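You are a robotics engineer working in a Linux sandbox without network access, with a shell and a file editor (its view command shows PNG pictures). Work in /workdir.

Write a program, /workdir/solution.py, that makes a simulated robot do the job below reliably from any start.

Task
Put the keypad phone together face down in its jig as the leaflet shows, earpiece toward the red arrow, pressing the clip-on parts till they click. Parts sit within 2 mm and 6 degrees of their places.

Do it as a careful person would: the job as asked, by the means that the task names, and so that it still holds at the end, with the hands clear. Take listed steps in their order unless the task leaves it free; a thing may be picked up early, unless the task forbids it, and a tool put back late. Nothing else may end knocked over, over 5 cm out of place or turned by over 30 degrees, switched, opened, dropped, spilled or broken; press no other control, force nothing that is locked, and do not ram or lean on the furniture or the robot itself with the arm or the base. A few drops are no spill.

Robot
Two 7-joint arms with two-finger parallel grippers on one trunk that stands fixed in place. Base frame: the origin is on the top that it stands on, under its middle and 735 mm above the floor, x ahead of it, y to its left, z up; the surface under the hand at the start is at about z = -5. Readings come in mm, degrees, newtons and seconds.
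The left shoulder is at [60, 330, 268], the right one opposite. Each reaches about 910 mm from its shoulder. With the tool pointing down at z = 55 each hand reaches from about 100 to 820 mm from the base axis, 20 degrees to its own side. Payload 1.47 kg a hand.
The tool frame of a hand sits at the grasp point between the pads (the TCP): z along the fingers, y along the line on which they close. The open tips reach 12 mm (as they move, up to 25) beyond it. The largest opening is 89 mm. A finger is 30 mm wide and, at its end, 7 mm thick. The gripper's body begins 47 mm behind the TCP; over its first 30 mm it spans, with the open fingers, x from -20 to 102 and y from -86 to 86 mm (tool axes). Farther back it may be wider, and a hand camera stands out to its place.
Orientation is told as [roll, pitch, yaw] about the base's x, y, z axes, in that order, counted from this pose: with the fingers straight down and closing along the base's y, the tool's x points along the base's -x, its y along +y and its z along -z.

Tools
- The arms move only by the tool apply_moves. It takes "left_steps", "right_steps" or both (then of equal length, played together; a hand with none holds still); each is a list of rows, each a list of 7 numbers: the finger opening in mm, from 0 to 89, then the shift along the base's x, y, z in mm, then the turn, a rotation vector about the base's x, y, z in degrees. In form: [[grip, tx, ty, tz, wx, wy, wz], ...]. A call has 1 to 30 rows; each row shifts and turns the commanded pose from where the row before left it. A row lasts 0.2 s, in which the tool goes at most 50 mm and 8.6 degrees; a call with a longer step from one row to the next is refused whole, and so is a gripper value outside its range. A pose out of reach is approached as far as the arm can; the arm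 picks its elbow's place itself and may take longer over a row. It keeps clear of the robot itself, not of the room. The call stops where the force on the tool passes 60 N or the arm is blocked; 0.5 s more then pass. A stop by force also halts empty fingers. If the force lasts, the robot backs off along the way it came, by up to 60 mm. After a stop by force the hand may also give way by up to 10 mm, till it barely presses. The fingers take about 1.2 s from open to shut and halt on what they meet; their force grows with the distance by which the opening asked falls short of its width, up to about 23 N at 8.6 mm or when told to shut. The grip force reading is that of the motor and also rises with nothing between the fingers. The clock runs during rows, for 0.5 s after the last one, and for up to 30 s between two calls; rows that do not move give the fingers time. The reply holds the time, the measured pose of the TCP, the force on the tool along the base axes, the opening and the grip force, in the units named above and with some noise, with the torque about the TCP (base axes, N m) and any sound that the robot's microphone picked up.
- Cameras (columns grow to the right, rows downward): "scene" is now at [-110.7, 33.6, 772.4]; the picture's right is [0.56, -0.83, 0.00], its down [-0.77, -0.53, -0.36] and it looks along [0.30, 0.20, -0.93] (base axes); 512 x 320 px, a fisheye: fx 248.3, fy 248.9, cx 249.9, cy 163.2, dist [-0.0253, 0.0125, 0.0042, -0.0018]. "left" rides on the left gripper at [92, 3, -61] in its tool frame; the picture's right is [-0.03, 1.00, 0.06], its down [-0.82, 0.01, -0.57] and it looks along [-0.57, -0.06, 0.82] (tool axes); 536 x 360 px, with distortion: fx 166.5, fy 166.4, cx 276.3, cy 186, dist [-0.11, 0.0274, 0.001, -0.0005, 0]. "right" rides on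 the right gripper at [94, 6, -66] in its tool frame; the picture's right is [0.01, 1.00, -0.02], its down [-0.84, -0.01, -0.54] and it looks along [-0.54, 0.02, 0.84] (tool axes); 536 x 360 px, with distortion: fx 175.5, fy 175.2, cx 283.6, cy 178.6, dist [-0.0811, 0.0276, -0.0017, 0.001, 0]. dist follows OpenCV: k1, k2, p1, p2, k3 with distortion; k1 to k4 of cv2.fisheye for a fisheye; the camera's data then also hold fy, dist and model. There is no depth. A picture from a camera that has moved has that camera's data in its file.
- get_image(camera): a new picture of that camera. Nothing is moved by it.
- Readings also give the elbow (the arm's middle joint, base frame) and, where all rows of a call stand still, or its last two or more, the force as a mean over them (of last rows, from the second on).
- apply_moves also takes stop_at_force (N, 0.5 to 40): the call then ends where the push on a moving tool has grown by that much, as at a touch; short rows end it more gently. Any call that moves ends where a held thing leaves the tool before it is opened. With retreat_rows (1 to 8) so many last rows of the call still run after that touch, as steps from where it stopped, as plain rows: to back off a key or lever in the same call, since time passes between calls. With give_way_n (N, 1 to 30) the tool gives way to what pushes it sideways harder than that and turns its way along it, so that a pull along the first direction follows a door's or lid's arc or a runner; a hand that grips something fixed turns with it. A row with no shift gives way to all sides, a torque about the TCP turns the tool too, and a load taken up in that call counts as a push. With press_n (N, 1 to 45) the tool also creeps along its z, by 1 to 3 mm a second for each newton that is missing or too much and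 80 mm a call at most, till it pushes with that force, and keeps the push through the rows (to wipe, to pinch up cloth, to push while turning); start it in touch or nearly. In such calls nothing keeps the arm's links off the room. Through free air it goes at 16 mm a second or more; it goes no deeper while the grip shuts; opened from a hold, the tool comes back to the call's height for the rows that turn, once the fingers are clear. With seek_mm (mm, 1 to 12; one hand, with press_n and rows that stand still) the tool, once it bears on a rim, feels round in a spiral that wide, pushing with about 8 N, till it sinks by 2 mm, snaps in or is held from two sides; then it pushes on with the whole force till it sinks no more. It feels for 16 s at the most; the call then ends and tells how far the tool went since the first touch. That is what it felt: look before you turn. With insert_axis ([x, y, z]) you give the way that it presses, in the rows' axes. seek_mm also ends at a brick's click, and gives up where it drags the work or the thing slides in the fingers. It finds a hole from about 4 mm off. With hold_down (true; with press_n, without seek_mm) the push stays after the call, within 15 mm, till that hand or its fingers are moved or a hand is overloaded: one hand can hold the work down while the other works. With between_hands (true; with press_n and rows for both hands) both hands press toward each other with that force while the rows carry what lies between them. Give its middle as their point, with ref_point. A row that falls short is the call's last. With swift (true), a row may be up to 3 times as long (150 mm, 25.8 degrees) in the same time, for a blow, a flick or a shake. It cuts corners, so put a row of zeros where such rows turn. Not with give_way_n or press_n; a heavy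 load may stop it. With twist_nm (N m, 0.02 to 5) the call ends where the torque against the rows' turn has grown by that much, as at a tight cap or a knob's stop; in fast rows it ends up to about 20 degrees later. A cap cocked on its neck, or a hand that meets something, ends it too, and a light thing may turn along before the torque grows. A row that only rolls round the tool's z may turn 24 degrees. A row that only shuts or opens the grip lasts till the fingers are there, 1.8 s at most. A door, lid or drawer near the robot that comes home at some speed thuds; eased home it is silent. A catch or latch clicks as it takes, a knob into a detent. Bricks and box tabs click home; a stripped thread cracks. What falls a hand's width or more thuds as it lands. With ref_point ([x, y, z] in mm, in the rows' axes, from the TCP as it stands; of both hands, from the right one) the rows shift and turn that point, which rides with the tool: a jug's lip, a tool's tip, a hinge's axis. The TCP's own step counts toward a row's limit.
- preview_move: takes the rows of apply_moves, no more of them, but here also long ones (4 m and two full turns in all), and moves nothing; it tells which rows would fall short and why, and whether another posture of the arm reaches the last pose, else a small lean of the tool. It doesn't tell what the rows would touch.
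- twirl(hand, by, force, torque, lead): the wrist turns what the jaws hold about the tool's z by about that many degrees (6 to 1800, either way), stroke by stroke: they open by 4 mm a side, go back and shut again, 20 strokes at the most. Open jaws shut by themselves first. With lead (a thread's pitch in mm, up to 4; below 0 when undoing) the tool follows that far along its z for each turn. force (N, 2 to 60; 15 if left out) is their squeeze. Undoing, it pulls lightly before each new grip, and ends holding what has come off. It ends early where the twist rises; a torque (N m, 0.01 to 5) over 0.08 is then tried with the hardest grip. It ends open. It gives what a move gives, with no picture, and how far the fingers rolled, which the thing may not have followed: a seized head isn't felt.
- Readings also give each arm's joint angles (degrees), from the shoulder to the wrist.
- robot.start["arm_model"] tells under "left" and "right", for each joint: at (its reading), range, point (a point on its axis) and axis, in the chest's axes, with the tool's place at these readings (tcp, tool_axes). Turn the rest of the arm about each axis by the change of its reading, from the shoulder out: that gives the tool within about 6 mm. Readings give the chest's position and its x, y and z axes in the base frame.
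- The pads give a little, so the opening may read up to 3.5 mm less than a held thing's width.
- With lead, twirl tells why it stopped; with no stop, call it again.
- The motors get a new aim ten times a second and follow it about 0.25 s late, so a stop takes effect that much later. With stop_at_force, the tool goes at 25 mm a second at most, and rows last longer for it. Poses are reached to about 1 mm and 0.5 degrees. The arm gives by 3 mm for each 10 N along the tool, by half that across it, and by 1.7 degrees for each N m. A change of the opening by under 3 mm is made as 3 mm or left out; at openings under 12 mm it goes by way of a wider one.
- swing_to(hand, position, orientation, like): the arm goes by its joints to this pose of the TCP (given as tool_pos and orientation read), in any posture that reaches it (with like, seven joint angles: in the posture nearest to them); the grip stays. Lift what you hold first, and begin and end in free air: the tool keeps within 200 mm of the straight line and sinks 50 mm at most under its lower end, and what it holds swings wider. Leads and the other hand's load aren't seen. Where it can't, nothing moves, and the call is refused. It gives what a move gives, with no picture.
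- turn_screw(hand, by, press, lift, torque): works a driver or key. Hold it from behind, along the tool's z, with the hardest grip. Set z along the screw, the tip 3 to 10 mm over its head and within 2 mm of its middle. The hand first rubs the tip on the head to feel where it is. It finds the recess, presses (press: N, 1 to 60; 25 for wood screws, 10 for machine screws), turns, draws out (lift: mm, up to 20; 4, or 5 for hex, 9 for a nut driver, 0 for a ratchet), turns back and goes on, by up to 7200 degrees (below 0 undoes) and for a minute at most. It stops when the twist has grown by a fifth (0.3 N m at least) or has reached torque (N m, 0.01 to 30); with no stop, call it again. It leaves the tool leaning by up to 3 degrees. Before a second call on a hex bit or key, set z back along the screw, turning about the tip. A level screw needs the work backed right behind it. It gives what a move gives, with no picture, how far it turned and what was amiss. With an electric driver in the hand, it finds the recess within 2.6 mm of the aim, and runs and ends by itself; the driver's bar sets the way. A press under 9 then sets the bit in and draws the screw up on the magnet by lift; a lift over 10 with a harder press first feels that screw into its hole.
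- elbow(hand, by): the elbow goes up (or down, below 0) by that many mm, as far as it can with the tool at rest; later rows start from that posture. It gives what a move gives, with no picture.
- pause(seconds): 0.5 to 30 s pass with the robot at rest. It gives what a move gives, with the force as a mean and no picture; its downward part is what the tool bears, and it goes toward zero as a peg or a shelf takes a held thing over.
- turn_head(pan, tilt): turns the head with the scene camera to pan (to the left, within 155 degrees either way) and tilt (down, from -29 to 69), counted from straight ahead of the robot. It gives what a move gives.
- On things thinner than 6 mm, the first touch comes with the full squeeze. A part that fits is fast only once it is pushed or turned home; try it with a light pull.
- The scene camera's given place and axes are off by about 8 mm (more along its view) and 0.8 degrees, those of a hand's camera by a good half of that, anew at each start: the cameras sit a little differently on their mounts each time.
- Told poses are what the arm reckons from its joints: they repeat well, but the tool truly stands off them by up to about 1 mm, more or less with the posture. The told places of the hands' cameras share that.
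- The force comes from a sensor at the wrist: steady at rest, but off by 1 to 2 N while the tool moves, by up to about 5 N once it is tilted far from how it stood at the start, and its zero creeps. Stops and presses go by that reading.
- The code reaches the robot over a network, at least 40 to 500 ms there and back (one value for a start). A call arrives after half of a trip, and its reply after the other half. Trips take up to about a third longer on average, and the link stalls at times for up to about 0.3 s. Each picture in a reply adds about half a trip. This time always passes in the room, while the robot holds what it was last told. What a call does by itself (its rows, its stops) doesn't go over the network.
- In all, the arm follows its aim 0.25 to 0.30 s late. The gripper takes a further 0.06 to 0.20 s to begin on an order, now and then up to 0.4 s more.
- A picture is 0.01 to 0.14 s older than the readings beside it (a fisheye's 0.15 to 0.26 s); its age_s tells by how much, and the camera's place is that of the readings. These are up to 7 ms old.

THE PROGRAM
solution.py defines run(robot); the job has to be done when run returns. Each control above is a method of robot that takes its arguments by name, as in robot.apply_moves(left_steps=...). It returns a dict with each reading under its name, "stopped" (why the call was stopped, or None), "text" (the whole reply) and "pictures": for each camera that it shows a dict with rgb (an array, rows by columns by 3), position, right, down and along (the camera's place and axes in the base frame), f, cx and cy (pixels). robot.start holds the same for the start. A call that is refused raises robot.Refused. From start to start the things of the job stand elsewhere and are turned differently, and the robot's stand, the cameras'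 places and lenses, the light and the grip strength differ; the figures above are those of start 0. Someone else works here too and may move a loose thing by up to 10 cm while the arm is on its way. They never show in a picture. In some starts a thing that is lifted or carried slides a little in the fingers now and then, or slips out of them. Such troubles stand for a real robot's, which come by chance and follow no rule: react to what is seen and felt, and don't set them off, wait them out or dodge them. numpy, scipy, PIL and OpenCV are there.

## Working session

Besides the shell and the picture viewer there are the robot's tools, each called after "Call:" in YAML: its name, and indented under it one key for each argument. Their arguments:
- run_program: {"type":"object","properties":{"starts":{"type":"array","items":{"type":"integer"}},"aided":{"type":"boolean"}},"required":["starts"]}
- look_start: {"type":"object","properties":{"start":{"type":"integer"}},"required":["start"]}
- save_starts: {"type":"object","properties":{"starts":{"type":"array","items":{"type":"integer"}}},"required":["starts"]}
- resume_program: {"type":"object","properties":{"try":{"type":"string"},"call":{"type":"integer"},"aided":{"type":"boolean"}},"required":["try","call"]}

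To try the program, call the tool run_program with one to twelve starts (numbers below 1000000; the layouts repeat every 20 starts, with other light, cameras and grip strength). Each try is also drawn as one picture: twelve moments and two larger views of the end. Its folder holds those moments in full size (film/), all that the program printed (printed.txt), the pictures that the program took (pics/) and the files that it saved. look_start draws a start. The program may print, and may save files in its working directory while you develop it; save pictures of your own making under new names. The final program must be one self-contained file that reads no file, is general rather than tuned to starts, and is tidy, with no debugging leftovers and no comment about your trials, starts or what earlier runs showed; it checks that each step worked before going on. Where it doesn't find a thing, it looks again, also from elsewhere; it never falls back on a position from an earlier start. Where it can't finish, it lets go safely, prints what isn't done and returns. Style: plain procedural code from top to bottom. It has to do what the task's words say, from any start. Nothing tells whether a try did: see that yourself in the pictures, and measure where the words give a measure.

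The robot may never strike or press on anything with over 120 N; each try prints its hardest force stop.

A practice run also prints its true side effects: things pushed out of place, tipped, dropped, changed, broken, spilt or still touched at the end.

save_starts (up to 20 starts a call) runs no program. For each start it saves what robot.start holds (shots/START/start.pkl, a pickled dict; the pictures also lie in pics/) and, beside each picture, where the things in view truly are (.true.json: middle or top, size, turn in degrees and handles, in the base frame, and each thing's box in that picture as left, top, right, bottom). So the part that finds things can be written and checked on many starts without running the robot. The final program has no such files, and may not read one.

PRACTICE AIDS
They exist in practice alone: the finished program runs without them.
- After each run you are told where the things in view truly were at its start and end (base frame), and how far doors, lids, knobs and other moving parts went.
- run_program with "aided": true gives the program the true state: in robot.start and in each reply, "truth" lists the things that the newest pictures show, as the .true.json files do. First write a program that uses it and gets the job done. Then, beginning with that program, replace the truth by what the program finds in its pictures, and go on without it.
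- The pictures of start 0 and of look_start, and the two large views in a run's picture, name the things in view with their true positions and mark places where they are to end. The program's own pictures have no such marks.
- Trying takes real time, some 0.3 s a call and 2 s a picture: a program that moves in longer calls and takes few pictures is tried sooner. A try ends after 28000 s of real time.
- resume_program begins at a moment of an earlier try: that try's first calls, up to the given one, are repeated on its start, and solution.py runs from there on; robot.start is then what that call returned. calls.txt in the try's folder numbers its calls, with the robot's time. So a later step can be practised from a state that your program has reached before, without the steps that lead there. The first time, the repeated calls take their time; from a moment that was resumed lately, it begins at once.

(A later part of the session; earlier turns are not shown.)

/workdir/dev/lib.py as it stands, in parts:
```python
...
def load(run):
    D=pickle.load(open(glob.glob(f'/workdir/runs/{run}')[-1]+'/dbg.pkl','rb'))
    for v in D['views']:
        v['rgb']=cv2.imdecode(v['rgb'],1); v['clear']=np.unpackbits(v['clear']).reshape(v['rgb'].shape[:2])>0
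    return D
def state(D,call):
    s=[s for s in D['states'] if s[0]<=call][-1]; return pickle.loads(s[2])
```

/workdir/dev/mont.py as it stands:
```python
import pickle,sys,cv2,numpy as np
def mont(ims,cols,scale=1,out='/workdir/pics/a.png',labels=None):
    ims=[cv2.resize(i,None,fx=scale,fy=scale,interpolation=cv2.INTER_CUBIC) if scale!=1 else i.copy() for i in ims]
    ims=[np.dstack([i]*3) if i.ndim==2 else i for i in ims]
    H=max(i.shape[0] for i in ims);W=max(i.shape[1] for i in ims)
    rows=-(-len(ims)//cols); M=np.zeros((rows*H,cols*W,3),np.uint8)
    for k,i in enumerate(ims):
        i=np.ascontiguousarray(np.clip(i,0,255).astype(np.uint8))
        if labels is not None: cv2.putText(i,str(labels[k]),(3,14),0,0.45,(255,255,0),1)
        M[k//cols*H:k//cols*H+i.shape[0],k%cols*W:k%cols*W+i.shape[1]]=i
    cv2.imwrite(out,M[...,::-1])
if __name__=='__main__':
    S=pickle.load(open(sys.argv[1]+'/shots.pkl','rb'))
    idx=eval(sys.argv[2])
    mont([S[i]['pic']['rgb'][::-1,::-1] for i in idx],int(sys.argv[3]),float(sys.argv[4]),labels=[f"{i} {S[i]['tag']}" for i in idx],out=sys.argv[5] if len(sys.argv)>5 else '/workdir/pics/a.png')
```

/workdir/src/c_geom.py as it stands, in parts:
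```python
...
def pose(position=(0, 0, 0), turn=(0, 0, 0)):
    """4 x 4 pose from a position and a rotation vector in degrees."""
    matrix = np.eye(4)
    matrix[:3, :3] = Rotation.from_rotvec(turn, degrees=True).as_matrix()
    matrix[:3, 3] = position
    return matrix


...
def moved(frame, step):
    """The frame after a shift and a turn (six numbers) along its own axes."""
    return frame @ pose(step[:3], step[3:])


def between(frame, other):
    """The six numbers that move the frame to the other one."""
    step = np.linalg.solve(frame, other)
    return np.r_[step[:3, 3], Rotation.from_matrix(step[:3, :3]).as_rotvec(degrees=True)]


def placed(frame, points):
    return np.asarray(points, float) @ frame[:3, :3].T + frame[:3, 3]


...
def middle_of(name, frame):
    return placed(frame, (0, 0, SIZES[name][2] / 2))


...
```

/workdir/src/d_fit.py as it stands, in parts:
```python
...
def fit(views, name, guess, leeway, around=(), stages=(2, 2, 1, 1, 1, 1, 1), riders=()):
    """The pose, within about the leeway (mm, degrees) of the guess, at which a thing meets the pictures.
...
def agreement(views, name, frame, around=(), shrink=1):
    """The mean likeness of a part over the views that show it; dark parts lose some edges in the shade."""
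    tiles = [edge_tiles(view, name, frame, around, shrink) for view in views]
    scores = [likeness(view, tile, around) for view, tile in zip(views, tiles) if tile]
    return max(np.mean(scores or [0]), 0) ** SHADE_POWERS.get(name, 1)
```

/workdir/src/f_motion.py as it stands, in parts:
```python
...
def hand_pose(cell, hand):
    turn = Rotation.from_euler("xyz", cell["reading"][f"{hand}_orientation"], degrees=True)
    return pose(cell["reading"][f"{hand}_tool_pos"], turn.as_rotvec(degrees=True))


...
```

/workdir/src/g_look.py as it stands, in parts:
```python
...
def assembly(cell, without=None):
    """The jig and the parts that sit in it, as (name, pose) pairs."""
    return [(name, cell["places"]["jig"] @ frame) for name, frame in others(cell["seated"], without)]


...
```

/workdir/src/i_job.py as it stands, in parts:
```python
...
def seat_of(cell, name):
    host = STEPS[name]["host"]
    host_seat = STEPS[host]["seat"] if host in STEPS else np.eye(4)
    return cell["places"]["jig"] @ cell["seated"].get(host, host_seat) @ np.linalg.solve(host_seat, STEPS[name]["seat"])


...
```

View /workdir/pics/a.png

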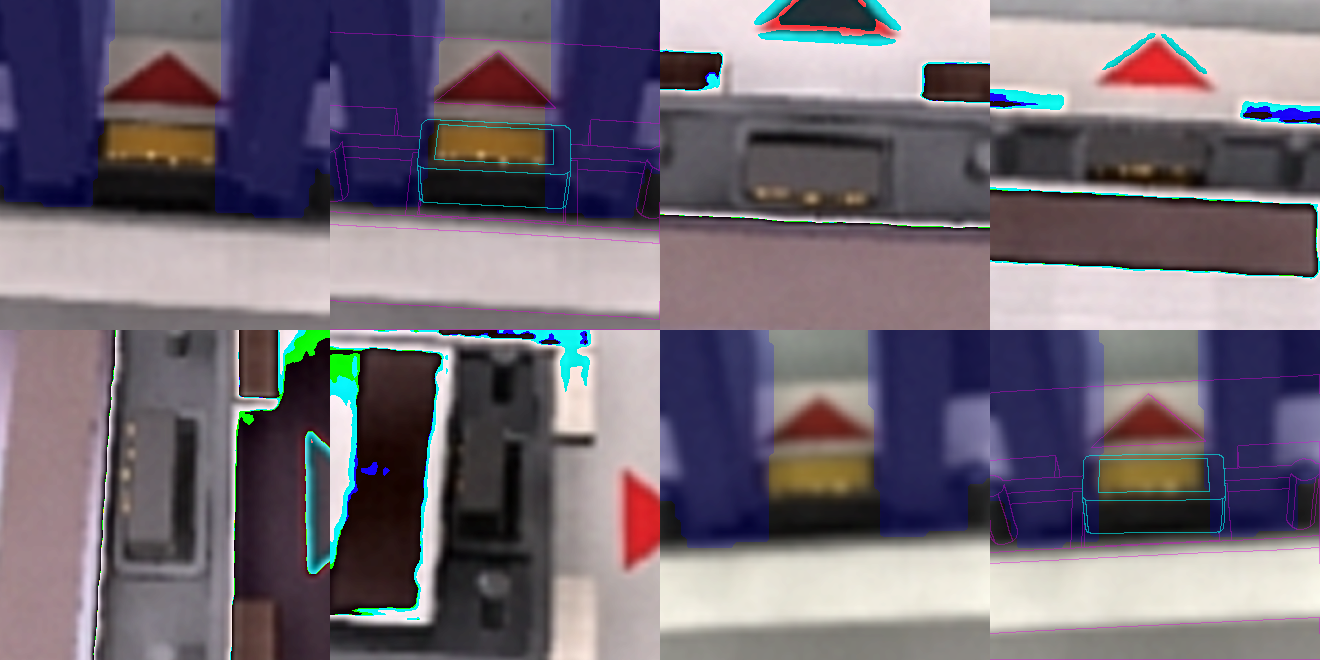

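```bash
cd /workdir && cat > /tmp/t.py <<'E'
exec(open('/workdir/dev/lib.py').read())
import re
os.makedirs('/workdir/runs/000_small514',exist_ok=True); os.system('cp /tmp/small514.pkl /workdir/runs/000_small514/dbg.pkl; head -60 /workdir/runs/055_start514/printed.txt > /workdir/runs/000_small514/printed.txt')
for f in sorted(glob.glob('/workdir/runs/0[045]*/printed.txt')):
    if '055' in f: continue
    ms=list(re.finditer(r'\[(\d+) v(\d+)\].*SLID (\[.*?\])',open(f).read()))
    if not ms: continue
    D=load(f.split('/')[-2])
    for m in ms:
        n,i=int(m.group(1)),int(m.group(2)); v=D['views'][i]; S=v['scene']; name,slid=S[-1]
        d=np.array(m.group(3)[1:-1].split(),float); firm=slid@np.linalg.inv(moved(np.eye(4),d))
        r=[(kw,r) for k,nm,kw,r in D['log'] if k<=n and nm=='apply_moves'][-1]; hand='left' if 'left_steps' in r[0] else 'right'
        tool=hand_pose({'reading':r[1]},hand); held=np.linalg.solve(tool,firm); along=np.abs(held[0,:2]); out=[]
        for xs,ps in [(3,3),(1.5,8),(3,8)]:
            s=fit([v],name,firm,(*(xs*along+.1),3,*(ps*along[::-1]+.3),.1),S[:-1],(3,2,2,1,1,1))
            out+=[round(agreement([v],name,s,S[:-1]),2),between(firm,s)[:5].round(1)]
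        print(f[-15:-12],name,round(agreement([v],name,firm,S[:-1]),2),round(agreement([v],name,slid,S[:-1]),2),d[:5],'|',*out)
D=load('000_small514'); c=state(D,455); n='earpiece'; seat=seat_of(c,n)
for V in (D['views'][27:29],D['views'][29:31],D['views'][27:31]):
  out=[]
  for t in (0,90,-90,180):
    F=seat@pose(turn=(t,0,0)); F=pose(middle_of(n,seat)-middle_of(n,F)+(0,0,.8*(t%180>0)))@F
    best=max(((agreement(V,n,G,assembly(c)),G) for G in [fit(V,n,pose(seat[:3,1]*dy)@F,(1,1,.5,3,3,3),assembly(c),(1,1,1)) for dy in (-1.5,0,1.5)]),key=lambda p:p[0])
    out+=[t,round(best[0],2),placed(np.linalg.inv(seat),middle_of(n,best[1])).round(1)]
  print(*out)
E
python3 /tmp/t.py
```

```text
Traceback (most recent call last):
  File "/tmp/t.py", line 8, in <module>
    D=load(f.split('/')[-2])
  File "<string>", line 36, in load
cv2.error: OpenCV(4.12.0) /io/opencv/modules/imgcodecs/src/loadsave.cpp:1268: error: (-215:Assertion failed) buf.checkVector(1, CV_8U) > 0 in function 'imdecode_'
```

```bash
cd /workdir && ls && wc -l src/*.py && cat src/i_job.py
```

```text
build.sh
dev
p.sh
pics
q.sh
runs
sec.sh
shots
solution.py
src
start0
    9 src/a_head.py
  124 src/b_shapes.py
  107 src/c_geom.py
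   37 src/c_table.py
  191 src/d_fit.py
   94 src/e_search.py
  185 src/f_motion.py
  150 src/g_look.py
  313 src/h_find.py
  522 src/i_job.py
   54 src/z_run.py
 1786 total


# ---------------------------------------------------------------- keeping clear of things

MAP_CORNER, MAP_SIZE = np.array([0, -700]), np.array([900, 1400])


def map_cells(points):
    return tuple(np.clip(np.round(points[:, :2] - MAP_CORNER), 0, MAP_SIZE - 1).astype(int).T)


def height_map(cell, without, margin, lowest=0, pedestals=False):
    """For each square millimetre, the top of what is known to stand within the margin of it."""
    loose = [pair for pair in others(cell["places"], without) if pair[0] not in cell["seated"]]
    points = np.concatenate([placed(frame, SURFACES[name]) for name, frame in assembly(cell) + loose]
                            + pedestals * list(cell["pedestals"].values()))
    heights = np.full(MAP_SIZE, cell["floor"] + lowest, np.float32)
    np.maximum.at(heights, map_cells(points), points[:, 2])
    return cv2.dilate(heights, np.ones((2 * margin + 1,) * 2))


def box_points(low, high):
    return np.stack(np.meshgrid(*np.linspace(low, high, 7).T), -1).reshape(-1, 3)


def hand_points(opening):
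    """Points all over the fingers, the gripper's body, its camera and the wrist."""
    boxes = gripper_boxes(opening) + [((-110, -25, 45), (-20, 25, 80)), ((-45, -45, 95), (45, 45, 280))]
    return np.concatenate([box_points(*box) for box in boxes])


def clearance(heights, tool, points):
    """How far the hand can sink before one of the points that ride with it touches something."""
    points = placed(tool, points)
    return (points[:, 2] - heights[map_cells(points)]).min()


def loaded_points(cell, hand):
    name, held = cell["load"]
    return np.concatenate([hand_points(opening_of(cell, hand)), placed(held, SURFACES[name] * (1, 1, 0)),
                           placed(held, SURFACES[name])])


# ---------------------------------------------------------------- taking, carrying and setting down

SPARE, FULL_SQUEEZE = 5, 11


def width_across(name, jaws):
    return SIZES[name][0 if jaws % 180 else 1]


def grasp_on(name, jaws):
    """The hand's pose in the frame of the part that it is to put in."""
    step = STEPS[name]
    return level_pose((*step["shift"], step["tips"] + tip_reach(width_across(name, jaws))), jaws)


def like_poses(name, frame):
    return [frame @ level_pose((0, 0, 0), turn) for turn in range(0, 360, STEPS[name]["repeats"])]


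def choose_grasp(cell, name, hands=SIDES):
    """The hand, the jaws' yaw and the one of the part's like poses that suit both its place and its seat."""
    seat = seat_of(cell, name)
    options = [(hand, jaws, frame) for hand in hands for jaws in STEPS[name]["jaws"]
               for frame in like_poses(name, cell["places"][name])]

    def cost(hand, jaws, frame):
        tools = [level_pose(place[:3, 3], yaw_of(place)) @ grasp_on(name, jaws) for place in (frame, seat)]
        turn = yaw_of(seat) - yaw_of(frame)
        return (sum(strain(cell, hand, tool) for tool in tools) + 8 * (hand != cell["working"])
                + abs(wrapped(2 * turn)) / 5 + abs(wrapped(turn)) / 30
                + abs(wrapped(yaw_of(tools[0]) - yaw_of(cell["aim"][hand]))) / 60)

    return min(options, key=lambda option: cost(*option))


def lower(cell, hand, goal, speed=12):
    """Lower the hand to the goal with care; after a touch it backs off a little. Tells how far short it is."""
    if move(cell, hand, goal, speed, touch=4):
        move(cell, hand, raised(cell["aim"][hand], 1), 10)
    return hand_pose(cell, hand)[2, 3] - goal[2, 3]


def settle(cell, hand, goal):
    """The arm comes to rest up to a millimetre off its aim, anew each time: bob till it is at the goal."""
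    for _ in range(6):
        if np.all(np.abs(between(goal, hand_pose(cell, hand))[:3]) < (0.8, 0.6, 0.3)):
            return
        move(cell, hand, raised(goal, 3), 15)
        lower(cell, hand, goal, 8)


def close_on(cell, hand, name, goal, width):
    """Close the fingers, which stand at the goal, on a part, and note how it sits in them."""
    squeeze, frame = STEPS[name]["squeeze"], cell["places"][name]
    cell["handled"].add(name)
    set_grip(cell, hand, width - (squeeze or FULL_SQUEEZE))
    move(cell, hand, cell["aim"][hand], rest=1)
    say("grip", hand, opening_of(cell, hand), between(goal, hand_pose(cell, hand))[:3].round(1), np.linalg.norm(force_on(cell, hand)).round())  #D
    held = np.linalg.solve(hand_pose(cell, hand), frame)
    held[:3, :3] = goal[:3, :3].T @ frame[:3, :3]
    cell["load"], cell["width"] = (name, pose((0, -middle_of(name, held)[1], 0)) @ held), opening_of(cell, hand)
    if abs(opening_of(cell, hand) - width) > 2.5 + squeeze:
        release(cell, hand)
        raise Trouble(f"the fingers didn't close on the {name}")


def grip(cell, hand, name, goal, width, short):
    """Take hold of a part at the goal, or so many millimetres short of it. Tells whether the fingers got there."""
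    cell["grip"][hand] = width + SPARE
    hop(cell, hand, goal @ pose((0, 0, SIZES[name][2] + 10)))
    left = lower(cell, hand, goal)
    if left > short:
        say("  blocked", round(left, 1))  #D
        cell["bumps"].append(goal)
        return False
    if left < 1:
        settle(cell, hand, goal)
    close_on(cell, hand, name, goal, width)
    return True


def pick(cell, name):
    """Take a part the way it is to be put in. Tells whether it lay so that this could be done."""
    hand, jaws, frame = choose_grasp(cell, name, [cell["working"]])
    cell["places"][name] = frame
    goal, width = frame @ grasp_on(name, jaws), width_across(name, jaws)
    heights = height_map(cell, name, 2, pedestals=STEPS[name]["thin"])
    lift = max(0, 0.3 - clearance(heights, goal, hand_points(width + SPARE - 3)))
    side = EDGES[name][EDGES[name][:, 0] > SIZES[name][0] / 2 - 0.5, 2].max()
    depth = side - STEPS[name]["tips"] - lift
    upright = lies_flat(name, frame) or (SIZES[name].max() > 35 and frame[2, 2] > 0.975)
    if (not upright or strain(cell, hand, goal) >= 100 or depth < 2.4
            or not grip(cell, hand, name, raised(goal, lift), width, np.clip(depth - 2, 0.8, side / 2))):
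        return False
    if abs(opening_of(cell, hand) - width) > abs(opening_of(cell, hand) - width_across(name, jaws + 90)) + 0.1:
        release(cell, hand)
        cell["places"][name] = frame @ level_pose((0, 0, 0), 90)
        raise Trouble(f"the {name} lies crosswise")
    return True


def lift_load(cell, hand, goal):
    """Raise the load with care, and let go of it if it doesn't come freely."""
    if move(cell, hand, goal, 20, touch=6) and move(cell, hand, goal, 8, touch=6):
        release(cell, hand)
        raise Trouble("the part is caught")


def carry(cell, hand, goal, unseen=PEDESTAL):
    """Bring the loaded hand over the goal: low, so that nothing can fall far, but with room for the load to sag.

    Up to the unseen height, things may stand anywhere.
    """
    name, start, points = cell["load"][0], cell["aim"][hand], loaded_points(cell, hand)
    unseen = max([unseen, *(PEDESTAL + STEPS[stray]["hollow"] for stray in cell["strays"])])
    heights, room = height_map(cell, name, 9, unseen, True), 2 + 0.6 * SIZES[name][2] + SIZES[name].max() / 20
    path = [start, *path_to(cell, hand, start, at_level(goal, start[2, 3]), 70)]
    lifts = [room - clearance(heights, tool, points) for tool in path]
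    path = [raised(tool, max(lift - 3 * max(abs(row - index) - 1, 0) for row, lift in enumerate(lifts)))
            for index, tool in enumerate(path)]
    lift_load(cell, hand, path[0])
    follow(cell, hand, path + path[-1:])


def release(cell, hand, slack=6):
    """Let go of the load, note where it is, and draw the fingers back."""
    name, held = cell["load"]
    cell["places"][name], cell["load"] = hand_pose(cell, hand) @ held, None
    set_grip(cell, hand, opening_of(cell, hand) + slack)
    move(cell, hand, raised(cell["aim"][hand], SIZES[name][2] + 8), 25)


def pitch_to_right(held):
    """The hand's turn about its jaws' axis that sets the held part upright, from -45 to 315 degrees."""
    return (np.degrees(np.arctan2(-held[0, 2], held[2, 2])) + 45) % 360 - 45


def misgiving(cell, tool):
    """What speaks against a pose of the hand that is like others at which the fingers met something."""
    return sum(40 * (bump[:3, 1] @ tool[:3, 1]) ** 2 * np.exp(-np.linalg.norm(bump[:3, 3] - tool[:3, 3]) / 25)
               for bump in cell["bumps"])


def rough_grasps(cell, name, frame):
    """Ways to take a part however it lies, the best first: (cost, hand, the hand's pose, width, depth of the grip)."""
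    heights, options = height_map(cell, name, 1, pedestals=STEPS[name]["thin"]), []
    crowded = [height_map(cell, name, margin, pedestals=True) for margin in (2, 8)]
    for turn in range(0, 360, 30 if SIZES[name].max() < 35 else 90):
        axis = (frame @ level_pose((0, 0, 0), turn))[:3, 0]
        width = np.ptp(placed(frame, EDGES[name]) @ axis)
        if width > 70 or abs(axis[2]) > 0.65:
            continue
        over = (level_pose(middle_of(name, frame), np.degrees(np.arctan2(-axis[0], axis[1])))
                @ pose(turn=(np.degrees(np.arcsin(axis[2])), 0, 0)))
        pitch = pitch_to_right(np.linalg.solve(over, frame))
        over = over @ pose(turn=(0, -10 * (pitch > 135), 0))
        body, fingers = placed(np.linalg.solve(over, frame), EDGES[name]), hand_points(width + SPARE - 3)
        body = body[abs(body[:, 1]) > width / 2 - 1]
        for shift in np.linspace(-1, 1, 13) * (body[:, 0].max() + 10) * (0.3 if STEPS[name]["squeeze"] else 1):
            sides = body[abs(body[:, 0] - shift) < 14, 2]
            depth = max(np.ptp(sides), 3) + 1
            tool = over @ pose((shift, 0, sides.max() - depth + tip_reach(width)))
            lift = max(0, 0.4 - clearance(heights, tool, fingers))
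            tool, depth = tool @ pose((0, 0, lift)), depth - lift
            cost = (8 * max(3 - depth, 0) + 100 * (depth < 2 + 0.4 * STEPS[name]["thin"]) + 15 * abs(axis[2])
                    + abs(shift + 10 * (pitch > 45)) / 4 + 30 * (pitch > 225) + misgiving(cell, tool)
                    + 45 * (turn % min(STEPS[name]["repeats"], 90) > 0)
                    + sum(12 * (clearance(crowd, tool, fingers) < -2.5) for crowd in crowded))
            options += [(cost + strain(cell, hand, tool) + 15 * (hand != cell["working"]), hand, tool, width, depth)
                        for hand in SIDES]
    return sorted((option for option in options if option[0] < 100), key=lambda option: option[0])


def resting_pose(cell, hand):
    """The hand's pose that lays a thin load on its pedestal, any other on a free spot, as nearly upright as can be."""
    name, held = cell["load"]
    points = loaded_points(cell, hand)
    crowded = [height_map(cell, name, margin, pedestals=True) for margin in (5, 12, 22)]
    lean = pose(turn=(0, np.clip(pitch_to_right(held), -15, 65) if pitch_to_right(held) < 225 else 0, 0))
    turn = level_pose((0, 0, 0), yaw_of(cell["bench"]) + 90 + 90 * SIDES[hand]) @ lean
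    foot = np.r_[middle_of(name, turn @ held)[:2], placed(turn, points)[:, 2].min()]
    spots = placed(at_level(cell["bench"], cell["floor"]), list(product(range(-280, 281, 10), (100, -125), [0])))
    options = [(7 * -sum(clearance(crowd, tool, points) for crowd in crowded) + 2 * max(200 - tool[0, 3], 0), tool)
               for tool in (pose(spot - foot) @ turn for spot in spots)]
    if STEPS[name]["thin"] and held[2, 2] > 0.9:
        home = *cell["pedestals"][name].mean(0)[:2], cell["floor"] + PEDESTAL
        options += [(-20, level_pose(home, yaw_of(cell["bench"]) + yaw) @ np.linalg.inv(held)) for yaw in (0, 180)]

    def cost(extra, tool):
        tried = sum(np.linalg.norm(tool[:2, 3] - spot) < 50 for spot in cell["spots"])
        too_near = reach_of(hand, tool[:3, 3]) < 6 * tilt_of(tool)
        return (extra + strain(cell, hand, tool) + 10 * tried ** 2 + 100 * too_near
                + np.linalg.norm(between(cell["aim"][hand], tool)) / 20)

    DBG["cost"] = min((round(cost(*o)), round(o[0])) for o in options)  #D
    return min(options, key=lambda option: cost(*option))[1]


def set_down(cell, hand, goal, unseen=PEDESTAL):
    say("set down", cell["load"][0], np.linalg.solve(cell["bench"], goal)[:2, 3].round(), "pitch", round(pitch_to_right(cell["load"][1])), "cost", DBG.get("cost"))  #D
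    cell["spots"].append(goal[:2, 3])
    carry(cell, hand, level_pose(goal[:3, 3], yaw_of(goal)), unseen)
    carry(cell, hand, goal, unseen)
    lower(cell, hand, raised(goal, -4 - PEDESTAL), 8)
    release(cell, hand)


def pushes(cell, name):
    """Ways to push a part to where the fingers have more room: (cost, hand, the hand's pose, direction, length)."""
    frame, heights = cell["places"][name], height_map(cell, name, 1, pedestals=True)
    solid, fingers = cv2.erode(height_map(cell, name, 2, pedestals=True), np.ones((5, 5))), hand_points(0)
    for way, length in product(level_pose(middle_of(name, frame), yaw_of(frame)) @ turns_about_z(45), (8, 20, 45, 90)):
        body = placed(np.linalg.solve(way, frame), EDGES[name])
        back = body[body[:, 1] < body[:, 1].min() + 2]
        shifts = [pose(step * way[:3, 1]) for step in np.linspace(0, length, 10)]
        room = [min(0, clearance(solid, shift @ frame, EDGES[name])) for shift in shifts]
        outcome = min((grasp[0] for grasp in rough_grasps(cell, name, shifts[-1] @ frame)), default=100)
        for aside in (-12, 0, 12):
            tool = way @ pose((aside, body[:, 1].min() - 9, body[:, 2].min() + tip_reach(0)))
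            lift = max(0, *(0.5 - clearance(heights, shift @ tool, fingers) for shift in shifts))
            depth = back[:, 2].max() - body[:, 2].min() - lift
            cost = (outcome + 60 * max(2 - depth, 0) + 30 * (room[0] - min(room)) + (length + abs(aside)) / 4
                    + misgiving(cell, tool))
            for hand, start in product(SIDES, (tool @ level_pose((0, 0, lift), yaw) for yaw in (0, 180))):
                yield cost + strain(cell, hand, start) + 15 * (hand != cell["working"]), hand, start, way[:3, 1], length


def push(cell, name):
    """Push a part with the shut fingers, the best way that there is."""
    _, hand, start, way, length = min(pushes(cell, name), key=lambda option: option[0])
    say("push", name, hand, (length * way[:2]).round(), "cost", round(_))  #D
    use(cell, hand)
    cell["grip"][hand] = 0
    cell["bumps"].append(start)
    hop(cell, hand, raised(start, 20))
    lower(cell, hand, start)
    move(cell, hand, pose((length + 1.5) * way) @ cell["aim"][hand], 10, touch=4)
    cell["places"][name] = pose((hand_pose(cell, hand) - start)[:3, 3] * (1, 1, 0)) @ cell["places"][name]
    move(cell, hand, pose(-2 * way) @ cell["aim"][hand], 10)
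    move(cell, hand, raised(cell["aim"][hand], 20), 25)


def slide_back(cell, name):
    """Drag a thin part toward its pedestal under the shut fingers.

    Where it juts over the jig they bear on that edge, which levers the other one up onto the pedestal.
    """
    hand, frame, jig, width = cell["working"], cell["places"][name], cell["places"]["jig"], SIZES[name][0]
    home = cell["pedestals"][name].mean(0)
    outward = jig[:3, 0] * np.sign(jig[:3, 0] @ (home - jig[:3, 3]))
    inner, spot, outer = sorted(placed(frame, np.outer((-0.5, 0, 0.5), (width, 0, 0))), key=lambda edge: edge @ outward)
    jut, way = (SIZES["jig"][0] / 2 - (inner - jig[:3, 3]) @ outward) / frame[2, 2], (home - spot) * (1, 1, 0)
    stops, sunk = [way * min(1, 28 / np.linalg.norm(way))], outer[2] < cell["floor"] + PEDESTAL - 2
    if jut > (3 if sunk else 8):
        spot, stops = inner + 4 * (jut > 15) * outward, [-4 * outward, min(jut - 2.5, 45) * outward]
    elif sunk and jut > -4:
        stops = [-10 * outward]
    say("slide", name, "jut", round(jut), np.linalg.solve(jig[:3, :3], stops[-1])[:2].round())  #D
    over = min((level_pose(spot + (0, 0, 15 + tip_reach(0)), yaw_of(frame) + jaws) for jaws in (90, 270)),
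               key=lambda tool: strain(cell, hand, tool))
    cell["grip"][hand], cell["places"][name] = 0, pose(stops[-1]) @ frame
    cell["handled"].add(name)
    hop(cell, hand, over)
    move(cell, hand, at_level(over, cell["floor"] + tip_reach(0)), 6, touch=3)
    start = cell["aim"][hand]
    for stop in stops:
        path = path_to(cell, hand, cell["aim"][hand], at_level(pose(stop) @ start, cell["aim"][hand][2, 3]), 10)[:26]
        play(cell, hand, [cell["aim"][hand]] * 3 + path + path[-1:] * 2, press_n=3)
        say("  slid", between(start, cell["aim"][hand])[:3].round(1), force_on(cell, hand), cell["reading"]["stopped"] or "")  #D
    move(cell, hand, raised(cell["aim"][hand], 20), 15)


def square_up(cell, name):
    """Twist the open fingers about a part that they take below its foot, till it is in line with its pedestal.

    Tells whether this was needed and there was room for it.
    """
    hand, jaws, frame = choose_grasp(cell, name, [cell["working"]])
    skew, opening = wrapped(2 * (yaw_of(frame) - yaw_of(cell["bench"]))) / 2, width_across(name, jaws) + 12
    if not (STEPS[name]["tips"] < 0 and on_pedestal(cell, name) and 7 < abs(skew) < 25):
        return False
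    turns = np.linspace(skew / 2, skew + 18 * np.sign(skew), 10)
    path = [frame @ level_pose((0, 0, -1), -turn) @ grasp_on(name, jaws) for turn in turns]
    heights, fingers = height_map(cell, name, 1), hand_points(opening)
    if any(clearance(heights, tool, fingers) < 0 or strain(cell, hand, tool) + misgiving(cell, tool) >= 100
           for tool in path):
        return False
    cell["grip"][hand] = opening
    cell["handled"].add(name)
    cell["bumps"].append(path[0])
    hop(cell, hand, raised(path[0], 14))
    if lower(cell, hand, path[0]) < 1.5:
        follow(cell, hand, path[1:] + path[-1:] + path[:5:-1], touch=4)
        cell["places"][name] = frame @ level_pose((0, 0, 0), -skew)
    say("square up", round(skew), between(path[6], hand_pose(cell, hand)).round(1), force_on(cell, hand))  #D
    move(cell, hand, raised(cell["aim"][hand], 14), 25)
    return True


def lay_out(cell, name):
    """Take a part that lies askew, overturned or hemmed in, and lay it down where it is free."""
    for _ in range(4):
        grasps = rough_grasps(cell, name, cell["places"][name])
        if not grasps:
            break
        _, hand, tool, width, depth = grasps[0]
        say("lay out", name, hand, "cost", round(_), "width", round(width), "depth", round(depth, 1), "tilt", round(tilt_of(tool)))  #D
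        use(cell, hand)
        if grip(cell, hand, name, tool, width, max(depth - 1.5 - STEPS[name]["thin"], 0.8)):
            return set_down(cell, hand, resting_pose(cell, hand))
    if STEPS[name]["thin"]:
        slide_back(cell, name)
    else:
        push(cell, name)


# ---------------------------------------------------------------- putting a part in

HARDEST_PRESS = 48


def seat_of(cell, name):
    host = STEPS[name]["host"]
    host_seat = STEPS[host]["seat"] if host in STEPS else np.eye(4)
    return cell["places"]["jig"] @ cell["seated"].get(host, host_seat) @ np.linalg.solve(host_seat, STEPS[name]["seat"])


def sight(cell, hand):
    """Measure in one picture the seat and how the load sits in the hand."""
    (name, held), tool = cell["load"], hand_pose(cell, hand)
    tag(name + " sight")  #D
    views = [take_view(cell, hand)]
    if not track_jig(cell, views, 0.1, [(name, tool @ held)]):
        raise Trouble("the jig has been moved")
    firm = fit(views, name, tool @ held, (0.1, 0.1, 0.05, 0.2, 0.2, 0.05), assembly(cell), (1, 1, 1))
    slid = fit(views, name, firm, (3, 3, 3, 3, 3, 0.1), assembly(cell), (3, 2, 2, 1, 1, 1))
    scores = [agreement(views, name, frame, assembly(cell)) for frame in (firm, slid)]
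    # A load seldom slides upward: more likely it only looks a little too large.
    doubt = 0.12 + 0.03 * max((slid - firm)[2, 3], 0)
    frame = slid if scores[1] > max(scores[0], LIKELY) + doubt else firm if scores[0] > 0.45 else tool @ held
    say("  sight", DBG["jig"], "held", between(tool @ held, firm).round(1), np.array(scores), f"SLID {between(tool @ held, slid).round(1)}" if frame is slid else "", off(name, frame) if truth(name) else ""); DBG["views"][-1]["scene"] = assembly(cell) + [(name, frame)]  #D
    cell["load"] = name, np.linalg.solve(tool, frame)


def insert(cell, hand):
    """Dab the load on its seat till it sinks in, each time where the opening most likely is."""
    name, held = cell["load"]
    step, goal = STEPS[name], seat_of(cell, name) @ np.linalg.inv(held)
    if np.linalg.norm(between(cell["aim"][hand], goal)) < 7:
        lift_load(cell, hand, at_level(cell["aim"][hand], goal[2, 3] + step["depth"] + 3))
    else:
        for lead in sorted({step["lead"], 0}, reverse=True):
            carry(cell, hand, pose(lead * cell["places"]["jig"][:3, 1]) @ goal)
        lower(cell, hand, raised(goal, step["depth"] + 3))
    sight(cell, hand)
    goal = seat_of(cell, name) @ np.linalg.inv(cell["load"][1])
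    # Clips, or fingers that land on the shell's rim, stop a part short: then only the aim tells that it is right.
    fingers = hand_points(opening_of(cell, hand) + 2)
    stop = max(1.5 * step["clips"], -clearance(height_map(cell, name, 1), goal, fingers))
    offsets = np.stack(np.meshgrid(*[np.linspace(-3, 3, 61)] * 2), -1)
    chances = (1 + ((offsets / (0.7, 0.5)) ** 2).sum(2)) ** -1.5
    for dab in range(12):
        best = offsets.reshape(-1, 2)[cv2.GaussianBlur(chances, (0, 0), 3.5).argmax()]
        aim = raised(goal @ level_pose((*best, 0), (0, 0, 0.25, -0.25)[dab % 4]), step["depth"] + 3)
        follow(cell, hand, [raised(cell["aim"][hand], 2), at_level(aim, max(aim[2, 3], cell["aim"][hand][2, 3] + 1))])
        move(cell, hand, at_level(aim, goal[2, 3] - 2), 3, touch=2.5)
        reached = between(goal, hand_pose(cell, hand))
        say("  dab", best, reached[[0, 1, 2, 5]].round(1), round(stop, 1))  #D
        centred = reached[2] < stop + 0.8 and np.abs(reached[:2]).max() < 0.4 + 0.05 * dab
        if cell["clicks"] or centred or reached[2] < 0.45 * step["depth"]:
            return
        inside = 1 / (1 + np.exp((np.abs(offsets - reached[:2]) - 0.4) / 0.08))
        chances *= 1 - 0.9 * inside.prod(2) * (reached[2] > stop + 0.8)


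def press(cell, hand):
    """Press down harder and harder, giving way to the sides, till there is a click."""
    for _ in range(30):
        force = force_on(cell, hand)
        if cell["clicks"] or force[2] > HARDEST_PRESS:
            break
        move(cell, hand, pose((*0.15 * force[:2], -1.5)) @ cell["aim"][hand], 4)
    say("    press", _, force_on(cell, hand))  #D


def pat_home(cell, hand, name):
    """Feel the height of a part in its seat, and press it if it clips on. Tells whether it is home."""
    step = STEPS[name]
    spot = *np.divide(step["shift"], 4), step["pat"] + tip_reach(0)
    spots = [seat_of(cell, name) @ level_pose(spot, yaw) for yaw in (0, 180)]
    goal = min(spots, key=lambda spot: strain(cell, hand, spot) + abs(between(cell["aim"][hand], spot)[5]) / 60)
    cell["grip"][hand] = 0
    hop(cell, hand, raised(goal, 10))
    move(cell, hand, raised(goal, -3), 5, touch=4)
    if step["clips"] and not cell["clicks"]:
        say("  pat", between(goal, hand_pose(cell, hand))[:3].round(1))  #D
        press(cell, hand)
        move(cell, hand, raised(goal, 5), 15)
        move(cell, hand, raised(goal, -3), 5, touch=4)
    excess = between(goal, hand_pose(cell, hand))[2]
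    say("  pat", between(goal, hand_pose(cell, hand))[:3].round(1))  #D
    move(cell, hand, raised(goal, 10), 15)
    return -1.5 < excess < 0.9 + 0.25 * step["thin"] or (step["clips"] and cell["clicks"] > 0)


def sits(cell, name):
    """Whether the part was seen lying in its seat."""
    misses = [np.abs(between(seat_of(cell, name), frame)) for frame in like_poses(name, cell["places"][name])]
    say("  sits?", min((between(seat_of(cell, name), frame) for frame in like_poses(name, cell["places"][name])), key=lambda m: abs(m[5]))) if misses[0][:2].max() < 15 else 0  #D
    return any(np.all(miss < np.multiply((1.5, 1.5, 3.5, 9, 9, 5), 3 if cell["clicks"] else 1)) for miss in misses)


def free_hand(cell):
    """Put down what the working hand still holds, or open it where it has lost its load."""
    hand, (name, held) = cell["working"], cell["load"]
    if "left the tool" in cell["reading"]["text"] or opening_of(cell, hand) < cell["width"] - 3:
        release(cell, hand)
    else:
        # By now the jig may stand anywhere but on a pedestal.
        origin = cell["places"][name] @ np.linalg.inv(held)
        back = on_pedestal(cell, name) and strain(cell, hand, origin) < 100
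        set_down(cell, hand, origin if back else resting_pose(cell, hand), PHONE_TOP)


def uncover(cell, name):
    """Move a large part under which the missing one may lie: one that is off its pedestal, later any hollow one."""
    large = [other for other in pending(cell) if other != name and SIZES[other][1] > 100]
    for other in sorted(large, key=cell["suspects"].count):
        cell["suspects"].append(other)
        locate(cell, other)
        if not on_pedestal(cell, other) or (STEPS[other]["hollow"] and cell["suspects"].count(other) > 1):
            cell["strays"].add(other)
            return lay_out(cell, other)


def pending(cell):
    return [name for name in STEPS if name not in cell["seated"]]


def work_on(cell, name):
    """Look at a part and take the next step toward its seat. Tells whether another part's turn has come."""
    try:
        locate(cell, name)
    except Missing:
        uncover(cell, name)
        raise
    hand = cell["working"]
    check_seats(cell, name)
    if pending(cell)[0] != name:
        return True
    if square_up(cell, name):
        return False
    if sits(cell, name) and pat_home(cell, hand, name):
        frame = min(like_poses(name, cell["places"][name]), key=lambda like: abs(between(seat_of(cell, name), like)[5]))
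        cell["seated"][name] = at_level(np.linalg.solve(cell["places"]["jig"], frame), STEPS[name]["seat"][2, 3])
        cell["decoys"].append(cell["pedestals"][name])
    elif cell["insertions"] < 3 and pick(cell, name):
        cell["clicks"], cell["insertions"] = 0, cell["insertions"] + 1
        insert(cell, hand)
        release(cell, hand, STEPS[name]["slack"])
    else:
        cell["checked"], cell["insertions"] = None, 0
        lay_out(cell, name)
    return name in cell["seated"]


def persist(cell, label, attempts, action, *arguments):
    """Repeat an action, freeing the hand after each trouble, till it tells that it has worked."""
    for _ in range(attempts):
        try:
            snapshot(cell, label); tag(label); say("==", label) if _ == 0 else 0  #D
            if cell["load"]:
                free_hand(cell)
            if action(cell, *arguments):
                return
        except (Trouble, cell["robot"].Refused) as trouble:
            print(f"{label}: {trouble}")
            cell["checked"] = None
    raise Trouble(f"{label}: no success in {attempts} attempts")
```

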